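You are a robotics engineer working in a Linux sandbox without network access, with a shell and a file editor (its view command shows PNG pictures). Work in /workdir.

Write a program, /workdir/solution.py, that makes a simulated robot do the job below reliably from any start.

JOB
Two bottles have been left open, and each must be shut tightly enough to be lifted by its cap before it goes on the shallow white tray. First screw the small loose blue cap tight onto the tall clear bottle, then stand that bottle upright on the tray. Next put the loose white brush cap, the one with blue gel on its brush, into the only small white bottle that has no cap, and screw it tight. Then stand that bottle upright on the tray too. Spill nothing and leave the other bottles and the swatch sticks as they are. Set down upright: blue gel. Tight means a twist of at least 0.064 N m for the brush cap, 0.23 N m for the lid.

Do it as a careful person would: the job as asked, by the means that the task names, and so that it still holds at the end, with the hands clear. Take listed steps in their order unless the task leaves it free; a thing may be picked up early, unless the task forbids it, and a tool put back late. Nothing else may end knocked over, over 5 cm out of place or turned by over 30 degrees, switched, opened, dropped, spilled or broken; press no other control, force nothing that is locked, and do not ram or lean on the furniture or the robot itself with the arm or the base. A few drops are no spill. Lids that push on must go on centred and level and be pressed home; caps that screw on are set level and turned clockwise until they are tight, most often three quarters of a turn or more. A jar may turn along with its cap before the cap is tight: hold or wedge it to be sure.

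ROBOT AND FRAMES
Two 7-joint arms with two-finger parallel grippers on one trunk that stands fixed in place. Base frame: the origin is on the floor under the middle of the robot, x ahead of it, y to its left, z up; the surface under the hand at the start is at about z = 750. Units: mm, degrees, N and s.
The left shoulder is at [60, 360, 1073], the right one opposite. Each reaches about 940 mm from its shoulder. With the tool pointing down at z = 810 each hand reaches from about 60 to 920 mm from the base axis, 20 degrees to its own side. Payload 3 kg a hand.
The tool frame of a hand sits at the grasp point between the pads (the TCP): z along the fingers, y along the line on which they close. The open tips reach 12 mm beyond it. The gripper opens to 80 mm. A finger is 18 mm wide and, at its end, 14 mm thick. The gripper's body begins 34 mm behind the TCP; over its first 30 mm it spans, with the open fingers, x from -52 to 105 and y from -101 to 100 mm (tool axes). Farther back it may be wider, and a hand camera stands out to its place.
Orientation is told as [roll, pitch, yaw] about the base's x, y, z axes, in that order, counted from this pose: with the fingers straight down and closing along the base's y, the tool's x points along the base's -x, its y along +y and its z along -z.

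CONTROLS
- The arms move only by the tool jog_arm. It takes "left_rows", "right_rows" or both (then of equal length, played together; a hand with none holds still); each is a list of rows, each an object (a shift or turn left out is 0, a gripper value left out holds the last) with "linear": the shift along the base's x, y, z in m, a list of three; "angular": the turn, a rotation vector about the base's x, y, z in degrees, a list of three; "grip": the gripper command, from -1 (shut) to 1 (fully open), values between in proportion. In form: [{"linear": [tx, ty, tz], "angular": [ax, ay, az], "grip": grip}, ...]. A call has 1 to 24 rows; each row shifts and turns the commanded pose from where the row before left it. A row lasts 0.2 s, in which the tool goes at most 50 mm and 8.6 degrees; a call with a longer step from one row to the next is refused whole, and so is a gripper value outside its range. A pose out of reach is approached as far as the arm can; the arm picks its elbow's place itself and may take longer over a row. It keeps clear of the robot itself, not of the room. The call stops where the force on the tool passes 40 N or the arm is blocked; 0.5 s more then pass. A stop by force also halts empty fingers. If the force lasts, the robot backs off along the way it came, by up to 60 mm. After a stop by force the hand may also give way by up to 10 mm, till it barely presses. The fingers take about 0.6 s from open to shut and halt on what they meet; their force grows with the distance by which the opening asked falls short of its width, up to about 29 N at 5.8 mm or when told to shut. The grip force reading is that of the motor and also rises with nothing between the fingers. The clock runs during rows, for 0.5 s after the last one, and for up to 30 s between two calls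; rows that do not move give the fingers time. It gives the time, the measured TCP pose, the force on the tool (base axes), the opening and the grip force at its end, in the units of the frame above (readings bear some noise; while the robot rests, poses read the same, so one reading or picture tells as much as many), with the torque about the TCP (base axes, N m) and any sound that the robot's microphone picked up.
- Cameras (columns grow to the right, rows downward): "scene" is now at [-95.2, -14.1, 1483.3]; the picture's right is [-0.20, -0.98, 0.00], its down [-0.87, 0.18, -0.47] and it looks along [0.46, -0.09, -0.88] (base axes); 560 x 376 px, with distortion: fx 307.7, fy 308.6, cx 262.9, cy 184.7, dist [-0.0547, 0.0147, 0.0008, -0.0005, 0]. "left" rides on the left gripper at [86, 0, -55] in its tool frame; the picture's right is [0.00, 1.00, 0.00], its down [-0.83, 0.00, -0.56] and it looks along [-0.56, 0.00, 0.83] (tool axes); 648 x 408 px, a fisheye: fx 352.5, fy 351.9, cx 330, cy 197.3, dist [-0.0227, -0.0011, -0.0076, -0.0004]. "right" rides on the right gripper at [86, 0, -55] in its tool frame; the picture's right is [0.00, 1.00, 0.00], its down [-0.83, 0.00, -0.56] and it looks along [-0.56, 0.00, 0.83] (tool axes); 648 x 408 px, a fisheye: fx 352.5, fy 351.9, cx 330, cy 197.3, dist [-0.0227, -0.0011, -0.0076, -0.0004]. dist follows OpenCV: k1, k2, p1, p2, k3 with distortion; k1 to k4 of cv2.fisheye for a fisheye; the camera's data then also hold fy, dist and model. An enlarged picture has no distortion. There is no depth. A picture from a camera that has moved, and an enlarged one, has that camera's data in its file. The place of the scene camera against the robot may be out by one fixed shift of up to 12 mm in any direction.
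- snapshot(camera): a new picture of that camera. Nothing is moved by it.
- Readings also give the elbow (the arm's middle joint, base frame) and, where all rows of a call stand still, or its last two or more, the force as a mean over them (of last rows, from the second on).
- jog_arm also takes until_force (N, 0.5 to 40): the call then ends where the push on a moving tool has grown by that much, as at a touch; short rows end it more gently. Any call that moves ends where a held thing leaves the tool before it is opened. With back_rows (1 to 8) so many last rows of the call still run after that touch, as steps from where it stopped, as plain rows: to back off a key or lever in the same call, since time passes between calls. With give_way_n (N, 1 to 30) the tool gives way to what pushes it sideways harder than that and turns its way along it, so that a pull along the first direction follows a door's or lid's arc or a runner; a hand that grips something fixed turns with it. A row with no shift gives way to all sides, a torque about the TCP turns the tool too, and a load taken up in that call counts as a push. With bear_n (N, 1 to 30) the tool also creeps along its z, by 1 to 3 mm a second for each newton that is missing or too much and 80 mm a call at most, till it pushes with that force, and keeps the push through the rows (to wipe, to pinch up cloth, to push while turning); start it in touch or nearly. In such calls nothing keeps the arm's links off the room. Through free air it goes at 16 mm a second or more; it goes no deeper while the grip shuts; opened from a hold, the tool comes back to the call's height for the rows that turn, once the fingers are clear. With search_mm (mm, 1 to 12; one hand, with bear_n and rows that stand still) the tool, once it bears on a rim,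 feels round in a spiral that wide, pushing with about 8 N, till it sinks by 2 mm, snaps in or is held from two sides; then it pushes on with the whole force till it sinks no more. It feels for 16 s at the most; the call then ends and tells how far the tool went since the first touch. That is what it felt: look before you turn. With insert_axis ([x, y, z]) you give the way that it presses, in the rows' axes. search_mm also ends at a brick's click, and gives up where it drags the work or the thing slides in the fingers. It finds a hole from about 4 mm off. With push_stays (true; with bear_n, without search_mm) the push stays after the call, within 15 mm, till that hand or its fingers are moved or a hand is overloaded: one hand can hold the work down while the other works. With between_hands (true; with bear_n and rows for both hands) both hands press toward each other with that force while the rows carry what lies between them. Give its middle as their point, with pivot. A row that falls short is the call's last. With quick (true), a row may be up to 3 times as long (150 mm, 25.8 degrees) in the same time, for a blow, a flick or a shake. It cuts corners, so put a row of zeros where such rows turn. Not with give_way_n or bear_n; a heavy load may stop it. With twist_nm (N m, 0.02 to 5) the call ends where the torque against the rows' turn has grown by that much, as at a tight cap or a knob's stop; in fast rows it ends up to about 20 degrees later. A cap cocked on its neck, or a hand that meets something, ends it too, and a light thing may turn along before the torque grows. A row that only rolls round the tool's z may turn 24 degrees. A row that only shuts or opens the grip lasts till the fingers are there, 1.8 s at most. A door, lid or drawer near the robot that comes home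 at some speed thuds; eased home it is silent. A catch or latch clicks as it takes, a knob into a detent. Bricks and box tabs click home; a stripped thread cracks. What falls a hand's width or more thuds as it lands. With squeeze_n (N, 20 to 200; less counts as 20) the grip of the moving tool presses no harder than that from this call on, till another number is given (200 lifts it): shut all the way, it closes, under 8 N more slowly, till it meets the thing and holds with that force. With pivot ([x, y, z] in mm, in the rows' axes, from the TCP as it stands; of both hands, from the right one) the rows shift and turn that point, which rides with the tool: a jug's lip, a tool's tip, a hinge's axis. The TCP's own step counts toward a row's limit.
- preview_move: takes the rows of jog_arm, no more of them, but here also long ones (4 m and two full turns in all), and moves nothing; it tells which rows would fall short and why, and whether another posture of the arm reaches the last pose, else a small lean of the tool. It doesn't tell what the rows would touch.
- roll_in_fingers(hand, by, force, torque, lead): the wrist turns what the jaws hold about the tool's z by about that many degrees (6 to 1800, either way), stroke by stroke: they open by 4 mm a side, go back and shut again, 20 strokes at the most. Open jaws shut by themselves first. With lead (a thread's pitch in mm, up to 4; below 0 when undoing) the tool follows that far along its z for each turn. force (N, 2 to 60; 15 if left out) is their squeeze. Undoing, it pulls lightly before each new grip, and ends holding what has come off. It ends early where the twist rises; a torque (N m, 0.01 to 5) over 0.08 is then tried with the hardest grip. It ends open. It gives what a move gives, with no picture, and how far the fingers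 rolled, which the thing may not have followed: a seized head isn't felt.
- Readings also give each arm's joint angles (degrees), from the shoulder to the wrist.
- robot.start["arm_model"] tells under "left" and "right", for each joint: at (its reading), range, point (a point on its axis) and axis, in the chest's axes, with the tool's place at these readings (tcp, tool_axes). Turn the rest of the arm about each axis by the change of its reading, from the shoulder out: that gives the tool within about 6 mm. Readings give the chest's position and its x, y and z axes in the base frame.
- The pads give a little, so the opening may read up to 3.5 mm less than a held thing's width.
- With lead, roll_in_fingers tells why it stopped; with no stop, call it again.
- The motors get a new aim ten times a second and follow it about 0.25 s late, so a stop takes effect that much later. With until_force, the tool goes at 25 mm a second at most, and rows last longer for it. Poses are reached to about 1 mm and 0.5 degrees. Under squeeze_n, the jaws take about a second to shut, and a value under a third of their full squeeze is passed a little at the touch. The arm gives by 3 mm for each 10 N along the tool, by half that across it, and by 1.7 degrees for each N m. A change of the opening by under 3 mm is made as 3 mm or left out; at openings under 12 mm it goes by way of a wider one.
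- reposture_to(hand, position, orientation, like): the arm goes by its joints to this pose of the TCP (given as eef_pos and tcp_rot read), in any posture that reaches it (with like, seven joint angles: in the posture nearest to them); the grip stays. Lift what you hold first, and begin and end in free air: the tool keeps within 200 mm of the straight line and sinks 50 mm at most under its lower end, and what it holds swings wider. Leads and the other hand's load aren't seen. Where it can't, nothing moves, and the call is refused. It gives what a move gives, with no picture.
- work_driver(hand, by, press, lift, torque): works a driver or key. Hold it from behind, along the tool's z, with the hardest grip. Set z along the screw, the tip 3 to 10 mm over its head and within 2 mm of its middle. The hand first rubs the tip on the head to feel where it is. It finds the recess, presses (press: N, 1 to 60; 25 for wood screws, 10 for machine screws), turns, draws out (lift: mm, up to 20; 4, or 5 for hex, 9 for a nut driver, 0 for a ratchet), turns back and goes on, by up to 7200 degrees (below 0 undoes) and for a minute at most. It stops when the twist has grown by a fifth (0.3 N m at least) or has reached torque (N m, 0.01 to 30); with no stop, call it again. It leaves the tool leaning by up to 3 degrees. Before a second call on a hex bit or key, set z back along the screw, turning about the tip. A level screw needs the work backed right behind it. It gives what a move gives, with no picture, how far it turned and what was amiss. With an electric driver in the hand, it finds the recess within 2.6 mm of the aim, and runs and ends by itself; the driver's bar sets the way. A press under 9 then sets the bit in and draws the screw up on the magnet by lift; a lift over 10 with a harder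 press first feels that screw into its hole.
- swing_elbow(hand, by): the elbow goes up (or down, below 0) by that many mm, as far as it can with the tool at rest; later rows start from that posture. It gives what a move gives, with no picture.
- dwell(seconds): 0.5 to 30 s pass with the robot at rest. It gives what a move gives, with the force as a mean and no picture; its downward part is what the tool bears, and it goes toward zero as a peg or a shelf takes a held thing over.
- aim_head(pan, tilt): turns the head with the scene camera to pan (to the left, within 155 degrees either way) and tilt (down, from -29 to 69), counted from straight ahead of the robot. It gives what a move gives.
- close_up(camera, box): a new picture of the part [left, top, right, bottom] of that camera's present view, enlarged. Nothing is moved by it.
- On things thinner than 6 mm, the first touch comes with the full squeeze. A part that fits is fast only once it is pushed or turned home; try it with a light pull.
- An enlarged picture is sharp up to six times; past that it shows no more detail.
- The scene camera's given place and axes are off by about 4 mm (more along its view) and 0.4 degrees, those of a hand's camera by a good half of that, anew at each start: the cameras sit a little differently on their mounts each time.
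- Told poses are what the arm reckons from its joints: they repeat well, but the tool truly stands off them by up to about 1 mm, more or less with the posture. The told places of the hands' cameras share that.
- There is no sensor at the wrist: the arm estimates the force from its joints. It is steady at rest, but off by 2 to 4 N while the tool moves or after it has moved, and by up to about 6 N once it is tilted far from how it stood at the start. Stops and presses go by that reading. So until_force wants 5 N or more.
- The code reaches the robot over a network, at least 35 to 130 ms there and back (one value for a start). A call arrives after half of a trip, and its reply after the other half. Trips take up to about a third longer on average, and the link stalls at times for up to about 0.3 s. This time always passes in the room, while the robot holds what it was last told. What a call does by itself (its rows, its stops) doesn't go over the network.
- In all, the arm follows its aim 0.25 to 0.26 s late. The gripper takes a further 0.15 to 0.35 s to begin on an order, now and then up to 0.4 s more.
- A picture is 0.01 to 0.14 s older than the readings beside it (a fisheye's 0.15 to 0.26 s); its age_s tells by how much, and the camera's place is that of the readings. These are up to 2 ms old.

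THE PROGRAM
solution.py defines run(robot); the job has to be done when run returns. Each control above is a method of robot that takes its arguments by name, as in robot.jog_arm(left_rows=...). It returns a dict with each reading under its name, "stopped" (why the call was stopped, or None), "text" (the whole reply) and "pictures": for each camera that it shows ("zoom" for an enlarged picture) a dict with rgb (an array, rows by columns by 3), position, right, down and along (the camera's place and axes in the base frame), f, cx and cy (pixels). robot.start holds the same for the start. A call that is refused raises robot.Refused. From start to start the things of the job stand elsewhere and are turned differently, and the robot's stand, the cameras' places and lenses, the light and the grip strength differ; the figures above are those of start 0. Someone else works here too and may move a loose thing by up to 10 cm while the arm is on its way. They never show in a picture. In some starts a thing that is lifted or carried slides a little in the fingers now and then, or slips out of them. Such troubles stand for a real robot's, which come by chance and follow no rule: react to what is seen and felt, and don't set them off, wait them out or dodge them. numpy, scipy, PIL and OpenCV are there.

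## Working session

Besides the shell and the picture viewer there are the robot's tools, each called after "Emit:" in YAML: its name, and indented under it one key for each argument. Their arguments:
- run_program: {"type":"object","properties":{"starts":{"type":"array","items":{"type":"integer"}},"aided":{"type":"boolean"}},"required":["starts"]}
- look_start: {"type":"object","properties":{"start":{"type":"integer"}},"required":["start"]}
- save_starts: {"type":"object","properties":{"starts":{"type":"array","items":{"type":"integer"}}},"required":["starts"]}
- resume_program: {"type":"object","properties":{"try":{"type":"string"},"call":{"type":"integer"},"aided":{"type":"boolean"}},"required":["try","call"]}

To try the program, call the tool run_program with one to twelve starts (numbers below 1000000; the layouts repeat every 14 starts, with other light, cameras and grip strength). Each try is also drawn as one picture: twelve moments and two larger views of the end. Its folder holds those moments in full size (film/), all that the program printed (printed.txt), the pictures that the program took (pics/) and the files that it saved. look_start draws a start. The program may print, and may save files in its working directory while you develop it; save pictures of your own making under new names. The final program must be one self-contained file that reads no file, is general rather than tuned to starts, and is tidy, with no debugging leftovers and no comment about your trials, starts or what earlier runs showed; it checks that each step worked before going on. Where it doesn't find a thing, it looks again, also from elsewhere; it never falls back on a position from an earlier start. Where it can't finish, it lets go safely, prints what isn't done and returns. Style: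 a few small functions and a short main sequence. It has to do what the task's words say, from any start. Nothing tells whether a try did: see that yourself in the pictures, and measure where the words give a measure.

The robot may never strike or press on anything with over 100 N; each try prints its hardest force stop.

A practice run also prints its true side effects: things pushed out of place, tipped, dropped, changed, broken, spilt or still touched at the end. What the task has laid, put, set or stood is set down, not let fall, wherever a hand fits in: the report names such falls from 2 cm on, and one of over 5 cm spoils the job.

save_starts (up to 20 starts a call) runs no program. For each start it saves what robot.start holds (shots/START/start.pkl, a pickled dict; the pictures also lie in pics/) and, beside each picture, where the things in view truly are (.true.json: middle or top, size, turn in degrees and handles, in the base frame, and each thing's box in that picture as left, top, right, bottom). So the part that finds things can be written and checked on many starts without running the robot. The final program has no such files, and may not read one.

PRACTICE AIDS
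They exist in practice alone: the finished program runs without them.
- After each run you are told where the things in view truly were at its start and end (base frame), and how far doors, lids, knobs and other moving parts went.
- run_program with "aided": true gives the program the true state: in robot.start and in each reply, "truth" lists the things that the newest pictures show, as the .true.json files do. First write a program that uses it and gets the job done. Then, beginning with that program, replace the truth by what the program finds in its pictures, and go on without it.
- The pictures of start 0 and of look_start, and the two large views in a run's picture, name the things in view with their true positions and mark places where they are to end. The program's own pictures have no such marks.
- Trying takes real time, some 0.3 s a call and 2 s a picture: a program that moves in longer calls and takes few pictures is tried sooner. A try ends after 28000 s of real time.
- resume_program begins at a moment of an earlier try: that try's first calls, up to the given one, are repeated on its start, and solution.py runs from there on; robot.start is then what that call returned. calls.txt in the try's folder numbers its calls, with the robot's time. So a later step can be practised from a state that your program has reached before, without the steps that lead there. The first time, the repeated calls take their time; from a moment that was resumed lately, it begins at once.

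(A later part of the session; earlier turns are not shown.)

Emit:
run_program:
  starts: [1000,1001,1002,1003,1004,1005,1006]

```text
start 1000: the program ran to its end; ended at 564 s after 473 calls; force stops 0; side effects: none; picture: runs/043_start1000/film.png
truly, at the start (base frame, mm): cleanser refill bottle middle [283.0, 75.0, 824.0], turned -85.0 degrees; white swatch tray middle [317.0, -119.0, 756.0], turned -19.0 degrees; blue gel bottle middle [604.0, 261.0, 777.0], turned -4.0 degrees; remover dispenser lid middle [642.0, -125.0, 850.0], turned to 0.0 degrees (shut 0.0, open 125.0); brush cap middle [528.0, 276.0, 760.0], turned -47.0 degrees; cleanser dispenser lid middle [632.0, -25.0, 850.0], turned to 0.0 degrees (shut 0.0, open 125.0); brush cap middle [631.0, 204.0, 793.0], turned -117.0 degrees; brush cap middle [675.0, 326.0, 793.0], turned -102.0 degrees; green swatch stick middle [531.0, 237.0, 753.0], turned -177.0 degrees; blue swatch stick middle [586.0, 342.0, 753.0], turned -119.0 degrees; brush cap middle [644.0, 151.0, 793.0], turned -50.0 degrees; flowered work mat middle [608.0, 270.0, 751.0], turned -90.0 degrees; remover dispenser middle [645.0, -125.0, 800.0], turned -90.0 degrees; green gel bottle middle [631.0, 204.0, 777.0], turned -117.0 degrees; pink gel bottle middle [675.0, 326.0, 777.0], turned -102.0 degrees; yellow swatch stick middle [545.0, 476.0, 753.0], turned 179.0 degrees
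truly, at the end (base frame, mm): cleanser refill bottle middle [274.0, -103.0, 828.0], turned -86.0 degrees; white swatch tray middle [317.0, -119.0, 756.0], turned -19.0 degrees; blue gel bottle middle [367.0, -137.0, 780.0], turned 56.0 degrees; ninety-nine second button middle [625.0, 609.0, 843.0], slid to -0.0 (shut 0.0, open 2.0); sixty second button middle [625.0, 645.0, 843.0], slid to -0.0 (shut 0.0, open 2.0); dusting brush middle [530.0, -400.0, 787.0], turned -90.0 degrees; yellow swatch stick middle [545.0, 476.0, 753.0], turned 179.0 degrees; thirty second button middle [625.0, 681.0, 843.0], slid to -0.0 (shut 0.0, open 2.0); emery board middle [465.0, -405.0, 752.0], turned -89.0 degrees; brush pot middle [615.0, -375.0, 793.0], turned -90.0 degrees; brush cap middle [715.0, 455.0, 793.0], turned -102.0 degrees; blue swatch stick middle [586.0, 342.0, 753.0], turned -119.0 degrees; gel curing lamp middle [680.0, 645.0, 796.0], turned -90.0 degrees; brush cap middle [675.0, 326.0, 793.0], turned -102.0 degrees; drill bit middle [485.0, -305.0, 760.0], turned to -0.0 degrees (shut 0.0, open 360.0); brush cap middle [728.0, 390.0, 793.0], turned -100.0 degrees
truly, parts that move: remover dispenser lid turns from 0 (shut) to 125 (open) degrees: 0 at the start, 0 to 0 on the way, 0 at the end; cleanser dispenser lid turns from 0 (shut) to 125 (open) degrees: 0 at the start, 0 to 0 on the way, 0 at the end; ninety-nine second button slides from 0 (shut) to 2 (open) mm: -0 at the start, -0 to -0 on the way, -0 at the end; sixty second button slides from 0 (shut) to 2 (open) mm: -0 at the start, -0 to -0 on the way, -0 at the end; thirty second button slides from 0 (shut) to 2 (open) mm: -0 at the start, -0 to -0 on the way, -0 at the end; mixer cup slides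 from 0 (shut) to 4 (open) mm: -0 at the start, -0 to -0 on the way, -0 at the end; drill switch slides from 0 (shut) to 7 (open) mm: 0 at the start, 0 to 0 on the way, 0 at the end; mixer switch turns from -12 (shut) to 12 (open) degrees: -12 at the start, -12 to -12 on the way, -12 at the end
Both bottles are shut and on the tray.

start 1001: the program ran to its end; ended at 572 s after 458 calls; force stops 0; side effects: none; picture: runs/043_start1001/film.png
truly, at the start (base frame, mm): cleanser refill bottle middle [272.0, 0.0, 824.0], turned 96.0 degrees; white swatch tray middle [336.0, -210.0, 756.0], turned -163.0 degrees; blue gel bottle middle [604.0, 211.0, 777.0], turned -4.0 degrees; cleanser dispenser lid middle [632.0, -75.0, 850.0], turned to 0.0 degrees (shut 0.0, open 125.0); remover dispenser lid middle [642.0, -175.0, 850.0], turned to 0.0 degrees (shut 0.0, open 125.0); brush cap middle [528.0, 226.0, 760.0], turned -47.0 degrees; brush cap middle [631.0, 154.0, 793.0], turned -117.0 degrees; brush cap middle [675.0, 276.0, 793.0], turned -102.0 degrees; green swatch stick middle [531.0, 187.0, 753.0], turned -177.0 degrees; blue swatch stick middle [586.0, 292.0, 753.0], turned -119.0 degrees; cleanser dispenser middle [635.0, -75.0, 800.0], turned -90.0 degrees; remover dispenser middle [645.0, -175.0, 800.0], turned -90.0 degrees; brush cap middle [644.0, 101.0, 793.0], turned -50.0 degrees; flowered work mat middle [608.0, 220.0, 751.0], turned -90.0 degrees; green gel bottle middle [631.0, 154.0, 777.0], turned -117.0 degrees; pink gel bottle middle [675.0, 276.0, 777.0], turned -102.0 degrees
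truly, at the end (base frame, mm): cleanser refill bottle middle [294.0, -226.0, 828.0], turned 95.0 degrees; white swatch tray middle [336.0, -210.0, 756.0], turned -163.0 degrees; blue gel bottle middle [388.0, -197.0, 780.0], turned 58.0 degrees; ninety-nine second button middle [625.0, 559.0, 843.0], slid to -0.0 (shut 0.0, open 2.0); dusting brush middle [530.0, -450.0, 787.0], turned -90.0 degrees; sixty second button middle [625.0, 595.0, 843.0], slid to -0.0 (shut 0.0, open 2.0); thirty second button middle [625.0, 631.0, 843.0], slid to -0.0 (shut 0.0, open 2.0); emery board middle [465.0, -455.0, 752.0], turned -89.0 degrees; yellow swatch stick middle [545.0, 426.0, 753.0], turned 179.0 degrees; brush pot middle [615.0, -425.0, 793.0], turned -90.0 degrees; drill bit middle [485.0, -355.0, 760.0], turned to -0.0 degrees (shut 0.0, open 360.0); gel curing lamp middle [680.0, 595.0, 796.0], turned -90.0 degrees; curing lamp tray middle [657.0, 595.0, 762.0], slid to 0.0 (shut 0.0, open 125.0); brush cap middle [715.0, 405.0, 793.0], turned -102.0 degrees; lid middle [294.0, -226.0, 897.0], turned 152.0 degrees; buffing block middle [545.0, -310.0, 762.0], turned -86.0 degrees
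truly, parts that move: cleanser dispenser lid turns from 0 (shut) to 125 (open) degrees: 0 at the start, 0 to 0 on the way, 0 at the end; remover dispenser lid turns from 0 (shut) to 125 (open) degrees: 0 at the start, 0 to 0 on the way, 0 at the end; ninety-nine second button slides from 0 (shut) to 2 (open) mm: -0 at the start, -0 to -0 on the way, -0 at the end; sixty second button slides from 0 (shut) to 2 (open) mm: -0 at the start, -0 to -0 on the way, -0 at the end; thirty second button slides from 0 (shut) to 2 (open) mm: -0 at the start, -0 to -0 on the way, -0 at the end; drill switch slides from 0 (shut) to 7 (open) mm: 0 at the start, 0 to 0 on the way, 0 at the end; drill bit turns from 0 (shut) to 360 (open) degrees: -0 at the start, -0 to -0 on the way, -0 at the end; curing lamp tray slides from 0 (shut) to 125 (open) mm: 0 at the start, 0 to 0 on the way, 0 at the end
Both bottles are shut and on the tray.

start 1002: the program ran to its end; ended at 543 s after 460 calls; force stops 0; side effects: none; picture: runs/043_start1002/film.png
truly, at the start (base frame, mm): cleanser refill bottle middle [380.0, -27.0, 824.0], turned -138.0 degrees; white swatch tray middle [314.0, -286.0, 756.0], turned -117.0 degrees; blue gel bottle middle [654.0, 211.0, 777.0], turned -4.0 degrees; remover dispenser lid middle [692.0, -175.0, 850.0], turned to 0.0 degrees (shut 0.0, open 125.0); cleanser dispenser lid middle [682.0, -75.0, 850.0], turned to 0.0 degrees (shut 0.0, open 125.0); remover dispenser middle [695.0, -175.0, 800.0], turned -90.0 degrees; brush cap middle [578.0, 226.0, 760.0], turned -47.0 degrees; brush cap middle [681.0, 154.0, 793.0], turned -117.0 degrees; green swatch stick middle [581.0, 187.0, 753.0], turned -177.0 degrees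; glass brush dish middle [605.0, -215.0, 768.0], turned -90.0 degrees; drill switch middle [535.0, -259.0, 773.0], slid to 0.0 (shut 0.0, open 7.0); cleanser dispenser middle [685.0, -75.0, 800.0], turned -90.0 degrees; brush cap middle [725.0, 276.0, 793.0], turned -102.0 degrees; blue swatch stick middle [636.0, 292.0, 753.0], turned -119.0 degrees; nail drill middle [535.0, -270.0, 760.0], turned -90.0 degrees; buffing block middle [595.0, -310.0, 762.0], turned -86.0 degrees
truly, at the end (base frame, mm): cleanser refill bottle middle [291.0, -328.0, 828.0], turned -125.0 degrees; white swatch tray middle [314.0, -286.0, 756.0], turned -117.0 degrees; blue gel bottle middle [336.0, -240.0, 780.0], turned 56.0 degrees; lid middle [291.0, -328.0, 897.0], turned 143.0 degrees; dusting brush middle [580.0, -450.0, 787.0], turned -90.0 degrees; ninety-nine second button middle [675.0, 559.0, 843.0], slid to -0.0 (shut 0.0, open 2.0); emery board middle [515.0, -455.0, 752.0], turned -89.0 degrees; sixty second button middle [675.0, 595.0, 843.0], slid to -0.0 (shut 0.0, open 2.0); thirty second button middle [675.0, 631.0, 843.0], slid to -0.0 (shut 0.0, open 2.0); yellow swatch stick middle [595.0, 426.0, 753.0], turned 179.0 degrees; brush pot middle [665.0, -425.0, 793.0], turned -90.0 degrees; drill bit middle [535.0, -355.0, 760.0], turned to -0.0 degrees (shut 0.0, open 360.0); gel curing lamp middle [730.0, 595.0, 796.0], turned -90.0 degrees; buffing block middle [595.0, -310.0, 762.0], turned -86.0 degrees; brush cap middle [336.0, -240.0, 796.0], turned -93.0 degrees; curing lamp tray middle [707.0, 595.0, 762.0], slid to 0.0 (shut 0.0, open 125.0)
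truly, parts that move: remover dispenser lid turns from 0 (shut) to 125 (open) degrees: 0 at the start, 0 to 0 on the way, 0 at the end; cleanser dispenser lid turns from 0 (shut) to 125 (open) degrees: 0 at the start, 0 to 0 on the way, 0 at the end; drill switch slides from 0 (shut) to 7 (open) mm: 0 at the start, 0 to 0 on the way, 0 at the end; ninety-nine second button slides from 0 (shut) to 2 (open) mm: -0 at the start, -0 to -0 on the way, -0 at the end; sixty second button slides from 0 (shut) to 2 (open) mm: -0 at the start, -0 to -0 on the way, -0 at the end; thirty second button slides from 0 (shut) to 2 (open) mm: -0 at the start, -0 to -0 on the way, -0 at the end; drill bit turns from 0 (shut) to 360 (open) degrees: -0 at the start, -0 to -0 on the way, -0 at the end; curing lamp tray slides from 0 (shut) to 125 (open) mm: 0 at the start, 0 to 0 on the way, 0 at the end
Both bottles are shut and on the tray.

start 1003: the program ran to its end; ended at 579 s after 467 calls; force stops 0; side effects: none; picture: runs/043_start1003/film.png
truly, at the start (base frame, mm): cleanser refill bottle middle [383.0, -39.0, 824.0], turned 38.0 degrees; white swatch tray middle [387.0, -210.0, 756.0], turned 100.0 degrees; blue gel bottle middle [704.0, 161.0, 777.0], turned -4.0 degrees; brush cap middle [628.0, 176.0, 760.0], turned -47.0 degrees; drill switch middle [585.0, -309.0, 773.0], slid to 0.0 (shut 0.0, open 7.0); brush cap middle [731.0, 104.0, 793.0], turned -117.0 degrees; green swatch stick middle [631.0, 137.0, 753.0], turned -177.0 degrees; remover dispenser lid middle [742.0, -225.0, 850.0], turned to 0.0 degrees (shut 0.0, open 125.0); nail drill middle [585.0, -320.0, 760.0], turned -90.0 degrees; cleanser dispenser lid middle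 [732.0, -125.0, 850.0], turned to 0.0 degrees (shut 0.0, open 125.0); brush cap middle [775.0, 225.0, 793.0], turned -102.0 degrees; lint-free wipe middle [589.0, -191.0, 750.0], its own corners [[561.0, -156.0, 750.0], [555.0, -218.0, 751.0], [617.0, -226.0, 750.0], [623.0, -164.0, 751.0]], 100% lying open; blue swatch stick middle [686.0, 242.0, 753.0], turned -119.0 degrees; lid middle [400.0, 80.0, 758.0], turned -90.0 degrees; glass brush dish middle [655.0, -265.0, 768.0], turned -90.0 degrees; brush cap middle [743.0, 51.0, 793.0], turned -50.0 degrees
truly, at the end (base frame, mm): cleanser refill bottle middle [395.0, -252.0, 828.0], turned 37.0 degrees; white swatch tray middle [387.0, -210.0, 756.0], turned 100.0 degrees; blue gel bottle middle [377.0, -154.0, 780.0], turned 55.0 degrees; dusting brush middle [630.0, -500.0, 787.0], turned -90.0 degrees; emery board middle [565.0, -505.0, 752.0], turned -89.0 degrees; lid middle [395.0, -252.0, 897.0], turned 146.0 degrees; ninety-nine second button middle [725.0, 509.0, 843.0], slid to -0.0 (shut 0.0, open 2.0); drill bit middle [585.0, -405.0, 760.0], turned to -0.0 degrees (shut 0.0, open 360.0); sixty second button middle [725.0, 545.0, 843.0], slid to -0.0 (shut 0.0, open 2.0); thirty second button middle [725.0, 581.0, 843.0], slid to -0.0 (shut 0.0, open 2.0); brush pot middle [715.0, -475.0, 793.0], turned -90.0 degrees; yellow swatch stick middle [645.0, 376.0, 753.0], turned 179.0 degrees; drill switch middle [585.0, -309.0, 773.0], slid to 0.0 (shut 0.0, open 7.0); buffing block middle [645.0, -360.0, 762.0], turned -86.0 degrees; nail drill middle [585.0, -320.0, 760.0], turned -90.0 degrees
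truly, parts that move: drill switch slides from 0 (shut) to 7 (open) mm: 0 at the start, 0 to 0 on the way, 0 at the end; remover dispenser lid turns from 0 (shut) to 125 (open) degrees: 0 at the start, 0 to 0 on the way, 0 at the end; cleanser dispenser lid turns from 0 (shut) to 125 (open) degrees: 0 at the start, 0 to 0 on the way, 0 at the end; ninety-nine second button slides from 0 (shut) to 2 (open) mm: -0 at the start, -0 to -0 on the way, -0 at the end; sixty second button slides from 0 (shut) to 2 (open) mm: -0 at the start, -0 to -0 on the way, -0 at the end; thirty second button slides from 0 (shut) to 2 (open) mm: -0 at the start, -0 to -0 on the way, -0 at the end; drill bit turns from 0 (shut) to 360 (open) degrees: -0 at the start, -0 to -0 on the way, -0 at the end
Both bottles are shut and on the tray.

start 1004: the program ran to its end; ended at 557 s after 459 calls; force stops 0; side effects: none; picture: runs/043_start1004/film.png
truly, at the start (base frame, mm): cleanser refill bottle middle [421.0, 64.0, 824.0], turned 111.0 degrees; white swatch tray middle [366.0, -94.0, 756.0], turned -93.0 degrees; blue gel bottle middle [654.0, 261.0, 777.0], turned -4.0 degrees; remover dispenser lid middle [692.0, -125.0, 850.0], turned to 0.0 degrees (shut 0.0, open 125.0); cleanser dispenser lid middle [682.0, -25.0, 850.0], turned to 0.0 degrees (shut 0.0, open 125.0); drill switch middle [535.0, -209.0, 773.0], slid to 0.0 (shut 0.0, open 7.0); remover dispenser middle [696.0, -125.0, 800.0], turned -90.0 degrees; glass brush dish middle [605.0, -165.0, 768.0], turned -90.0 degrees; nail drill middle [535.0, -220.0, 760.0], turned -90.0 degrees; cleanser dispenser middle [686.0, -25.0, 800.0], turned -90.0 degrees; lint-free wipe middle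 [539.0, -91.0, 750.0], its own corners [[511.0, -56.0, 750.0], [505.0, -118.0, 751.0], [567.0, -126.0, 750.0], [573.0, -64.0, 751.0]], 100% lying open; buffing block middle [595.0, -260.0, 762.0], turned -86.0 degrees; lint-free wipe middle [556.0, -16.0, 750.0], its own corners [[522.0, 13.0, 750.0], [528.0, -48.0, 750.0], [590.0, -45.0, 750.0], [584.0, 17.0, 750.0]], 100% lying open; nail art brush middle [647.0, -252.0, 754.0], turned -87.0 degrees; ninety-nine second button middle [675.0, 609.0, 843.0], slid to -0.0 (shut 0.0, open 2.0); drill bit middle [535.0, -305.0, 760.0], turned to -0.0 degrees (shut 0.0, open 360.0)
truly, at the end (base frame, mm): cleanser refill bottle middle [362.0, -139.0, 828.0], turned 112.0 degrees; white swatch tray middle [366.0, -94.0, 756.0], turned -93.0 degrees; blue gel bottle middle [369.0, -43.0, 780.0], turned 57.0 degrees; dusting brush middle [580.0, -400.0, 787.0], turned -90.0 degrees; ninety-nine second button middle [675.0, 609.0, 843.0], slid to -0.0 (shut 0.0, open 2.0); yellow swatch stick middle [595.0, 476.0, 753.0], turned 179.0 degrees; emery board middle [515.0, -405.0, 752.0], turned -89.0 degrees; sixty second button middle [675.0, 645.0, 843.0], slid to -0.0 (shut 0.0, open 2.0); thirty second button middle [675.0, 681.0, 843.0], slid to -0.0 (shut 0.0, open 2.0); brush pot middle [665.0, -375.0, 793.0], turned -90.0 degrees; drill bit middle [535.0, -305.0, 760.0], turned to -0.0 degrees (shut 0.0, open 360.0); blue swatch stick middle [636.0, 342.0, 753.0], turned -119.0 degrees; brush cap middle [765.0, 455.0, 793.0], turned -102.0 degrees; brush cap middle [725.0, 326.0, 793.0], turned -102.0 degrees; gel curing lamp middle [730.0, 645.0, 796.0], turned -90.0 degrees; green swatch stick middle [581.0,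 236.0, 753.0], turned -177.0 degrees
truly, parts that move: remover dispenser lid turns from 0 (shut) to 125 (open) degrees: 0 at the start, 0 to 0 on the way, 0 at the end; cleanser dispenser lid turns from 0 (shut) to 125 (open) degrees: 0 at the start, 0 to 0 on the way, 0 at the end; drill switch slides from 0 (shut) to 7 (open) mm: 0 at the start, 0 to 0 on the way, 0 at the end; ninety-nine second button slides from 0 (shut) to 2 (open) mm: -0 at the start, -0 to -0 on the way, -0 at the end; drill bit turns from 0 (shut) to 360 (open) degrees: -0 at the start, -0 to -0 on the way, -0 at the end; sixty second button slides from 0 (shut) to 2 (open) mm: -0 at the start, -0 to -0 on the way, -0 at the end; thirty second button slides from 0 (shut) to 2 (open) mm: -0 at the start, -0 to -0 on the way, -0 at the end
Both bottles are shut and on the tray.

start 1005: the program ran to its end; ended at 587 s after 467 calls; force stops 0; side effects: none; picture: runs/043_start1005/film.png
truly, at the start (base frame, mm): cleanser refill bottle middle [445.0, 41.0, 824.0], turned -162.0 degrees; white swatch tray middle [364.0, -247.0, 756.0], turned 159.0 degrees; blue gel bottle middle [654.0, 261.0, 777.0], turned -4.0 degrees; remover dispenser lid middle [692.0, -125.0, 850.0], turned to 0.0 degrees (shut 0.0, open 125.0); cleanser dispenser lid middle [682.0, -25.0, 850.0], turned to 0.0 degrees (shut 0.0, open 125.0); remover dispenser middle [695.0, -125.0, 800.0], turned -90.0 degrees; cleanser dispenser middle [685.0, -25.0, 800.0], turned -90.0 degrees; glass brush dish middle [605.0, -165.0, 768.0], turned -90.0 degrees; mixer cup middle [835.0, -60.0, 816.0], slid to -0.0 (shut 0.0, open 4.0); drill switch middle [535.0, -209.0, 773.0], slid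 to 0.0 (shut 0.0, open 7.0); mixer switch middle [793.0, -60.0, 785.0], turned to -12.0 degrees (shut -12.0, open 12.0); buffing block middle [595.0, -260.0, 762.0], turned -86.0 degrees; nail art brush middle [647.0, -253.0, 754.0], turned -87.0 degrees; nail drill middle [535.0, -220.0, 760.0], turned -90.0 degrees; lint-free wipe middle [539.0, -91.0, 750.0], its own corners [[511.0, -56.0, 750.0], [505.0, -118.0, 751.0], [567.0, -126.0, 750.0], [573.0, -64.0, 751.0]], 100% lying open; tips drawer middle [936.0, -251.0, 878.0], slid to 0.0 (shut 0.0, open 115.0)
truly, at the end (base frame, mm): cleanser refill bottle middle [322.0, -233.0, 828.0], turned -162.0 degrees; white swatch tray middle [364.0, -247.0, 756.0], turned 159.0 degrees; blue gel bottle middle [415.0, -263.0, 780.0], turned 56.0 degrees; dusting brush middle [580.0, -400.0, 787.0], turned -90.0 degrees; ninety-nine second button middle [675.0, 609.0, 843.0], slid to -0.0 (shut 0.0, open 2.0); yellow swatch stick middle [595.0, 476.0, 753.0], turned 179.0 degrees; emery board middle [515.0, -405.0, 752.0], turned -89.0 degrees; sixty second button middle [675.0, 645.0, 843.0], slid to -0.0 (shut 0.0, open 2.0); thirty second button middle [675.0, 681.0, 843.0], slid to -0.0 (shut 0.0, open 2.0); lid middle [322.0, -233.0, 897.0], turned 109.0 degrees; brush cap middle [415.0, -263.0, 796.0], turned -93.0 degrees; brush pot middle [665.0, -375.0, 793.0], turned -90.0 degrees; drill bit middle [535.0, -305.0, 760.0], turned to -0.0 degrees (shut 0.0, open 360.0); blue swatch stick middle [637.0, 342.0, 753.0], turned -119.0 degrees; brush cap middle [765.0, 455.0, 793.0], turned -102.0 degrees; brush cap middle [726.0, 325.0, 793.0], turned -102.0 degrees
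truly, parts that move: remover dispenser lid turns from 0 (shut) to 125 (open) degrees: 0 at the start, 0 to 0 on the way, 0 at the end; cleanser dispenser lid turns from 0 (shut) to 125 (open) degrees: 0 at the start, 0 to 0 on the way, 0 at the end; mixer cup slides from 0 (shut) to 4 (open) mm: -0 at the start, -0 to -0 on the way, -0 at the end; drill switch slides from 0 (shut) to 7 (open) mm: 0 at the start, 0 to 0 on the way, 0 at the end; mixer switch turns from -12 (shut) to 12 (open) degrees: -12 at the start, -12 to -12 on the way, -12 at the end; tips drawer slides from 0 (shut) to 115 (open) mm: 0 at the start, 0 to 0 on the way, 0 at the end; ninety-nine second button slides from 0 (shut) to 2 (open) mm: -0 at the start, -0 to -0 on the way, -0 at the end; sixty second button slides from 0 (shut) to 2 (open) mm: -0 at the start, -0 to -0 on the way, -0 at the end
Both bottles are shut and on the tray.

start 1006: the program ran to its end; ended at 558 s after 451 calls; force stops 0; side effects: none; picture: runs/043_start1006/film.png
truly, at the start (base frame, mm): cleanser refill bottle middle [361.0, 5.0, 824.0], turned -90.0 degrees; white swatch tray middle [304.0, -243.0, 756.0], turned 101.0 degrees; blue gel bottle middle [654.0, 261.0, 777.0], turned -4.0 degrees; remover dispenser lid middle [692.0, -125.0, 850.0], turned to 0.0 degrees (shut 0.0, open 125.0); brush cap middle [578.0, 276.0, 760.0], turned -47.0 degrees; lid middle [350.0, 180.0, 758.0], turned -90.0 degrees; green swatch stick middle [581.0, 237.0, 753.0], turned -177.0 degrees; cleanser dispenser lid middle [682.0, -25.0, 850.0], turned to 0.0 degrees (shut 0.0, open 125.0); remover dispenser middle [695.0, -125.0, 800.0], turned -90.0 degrees; drill switch middle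 [535.0, -209.0, 773.0], slid to 0.0 (shut 0.0, open 7.0); buffing block middle [595.0, -260.0, 762.0], turned -86.0 degrees; glass brush dish middle [605.0, -165.0, 768.0], turned -90.0 degrees; nail art brush middle [647.0, -253.0, 754.0], turned -87.0 degrees; brush cap middle [681.0, 204.0, 793.0], turned -117.0 degrees; brush pot middle [665.0, -375.0, 793.0], turned -90.0 degrees; blue swatch stick middle [636.0, 342.0, 753.0], turned -119.0 degrees
truly, at the end (base frame, mm): cleanser refill bottle middle [311.0, -290.0, 828.0], turned -89.0 degrees; white swatch tray middle [304.0, -243.0, 756.0], turned 101.0 degrees; blue gel bottle middle [290.0, -192.0, 780.0], turned 56.0 degrees; lid middle [311.0, -290.0, 898.0], turned 146.0 degrees; dusting brush middle [580.0, -400.0, 787.0], turned -90.0 degrees; ninety-nine second button middle [675.0, 609.0, 843.0], slid to -0.0 (shut 0.0, open 2.0); yellow swatch stick middle [595.0, 476.0, 753.0], turned 179.0 degrees; emery board middle [515.0, -405.0, 752.0], turned -89.0 degrees; sixty second button middle [675.0, 645.0, 843.0], slid to -0.0 (shut 0.0, open 2.0); thirty second button middle [675.0, 681.0, 843.0], slid to -0.0 (shut 0.0, open 2.0); brush pot middle [665.0, -375.0, 793.0], turned -90.0 degrees; drill bit middle [535.0, -305.0, 760.0], turned to -0.0 degrees (shut 0.0, open 360.0); blue swatch stick middle [636.0, 342.0, 753.0], turned -119.0 degrees; brush cap middle [765.0, 455.0, 793.0], turned -102.0 degrees; brush cap middle [726.0, 325.0, 793.0], turned -102.0 degrees; gel curing lamp middle [730.0, 645.0, 796.0], turned -90.0 degrees
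truly, parts that move: remover dispenser lid turns from 0 (shut) to 125 (open) degrees: 0 at the start, 0 to 0 on the way, 0 at the end; cleanser dispenser lid turns from 0 (shut) to 125 (open) degrees: 0 at the start, 0 to 0 on the way, 0 at the end; drill switch slides from 0 (shut) to 7 (open) mm: 0 at the start, 0 to 0 on the way, 0 at the end; ninety-nine second button slides from 0 (shut) to 2 (open) mm: -0 at the start, -0 to -0 on the way, -0 at the end; drill bit turns from 0 (shut) to 360 (open) degrees: -0 at the start, -0 to -0 on the way, -0 at the end; sixty second button slides from 0 (shut) to 2 (open) mm: -0 at the start, -0 to -0 on the way, -0 at the end; thirty second button slides from 0 (shut) to 2 (open) mm: -0 at the start, -0 to -0 on the way, -0 at the end; curing lamp tray slides from 0 (shut) to 125 (open) mm: 0 at the start, 0 to 0 on the way, 0 at the end
Both bottles are shut and on the tray.
```

```bash
cd /workdir && cmp solution.py dev/sol.py && echo same && wc -l solution.py && ls runs | tail -10
```

```text
same
806 solution.py
042_start152
042_start153
042_start154
043_start1000
043_start1001
043_start1002
043_start1003
043_start1004
043_start1005
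043_start1006
```

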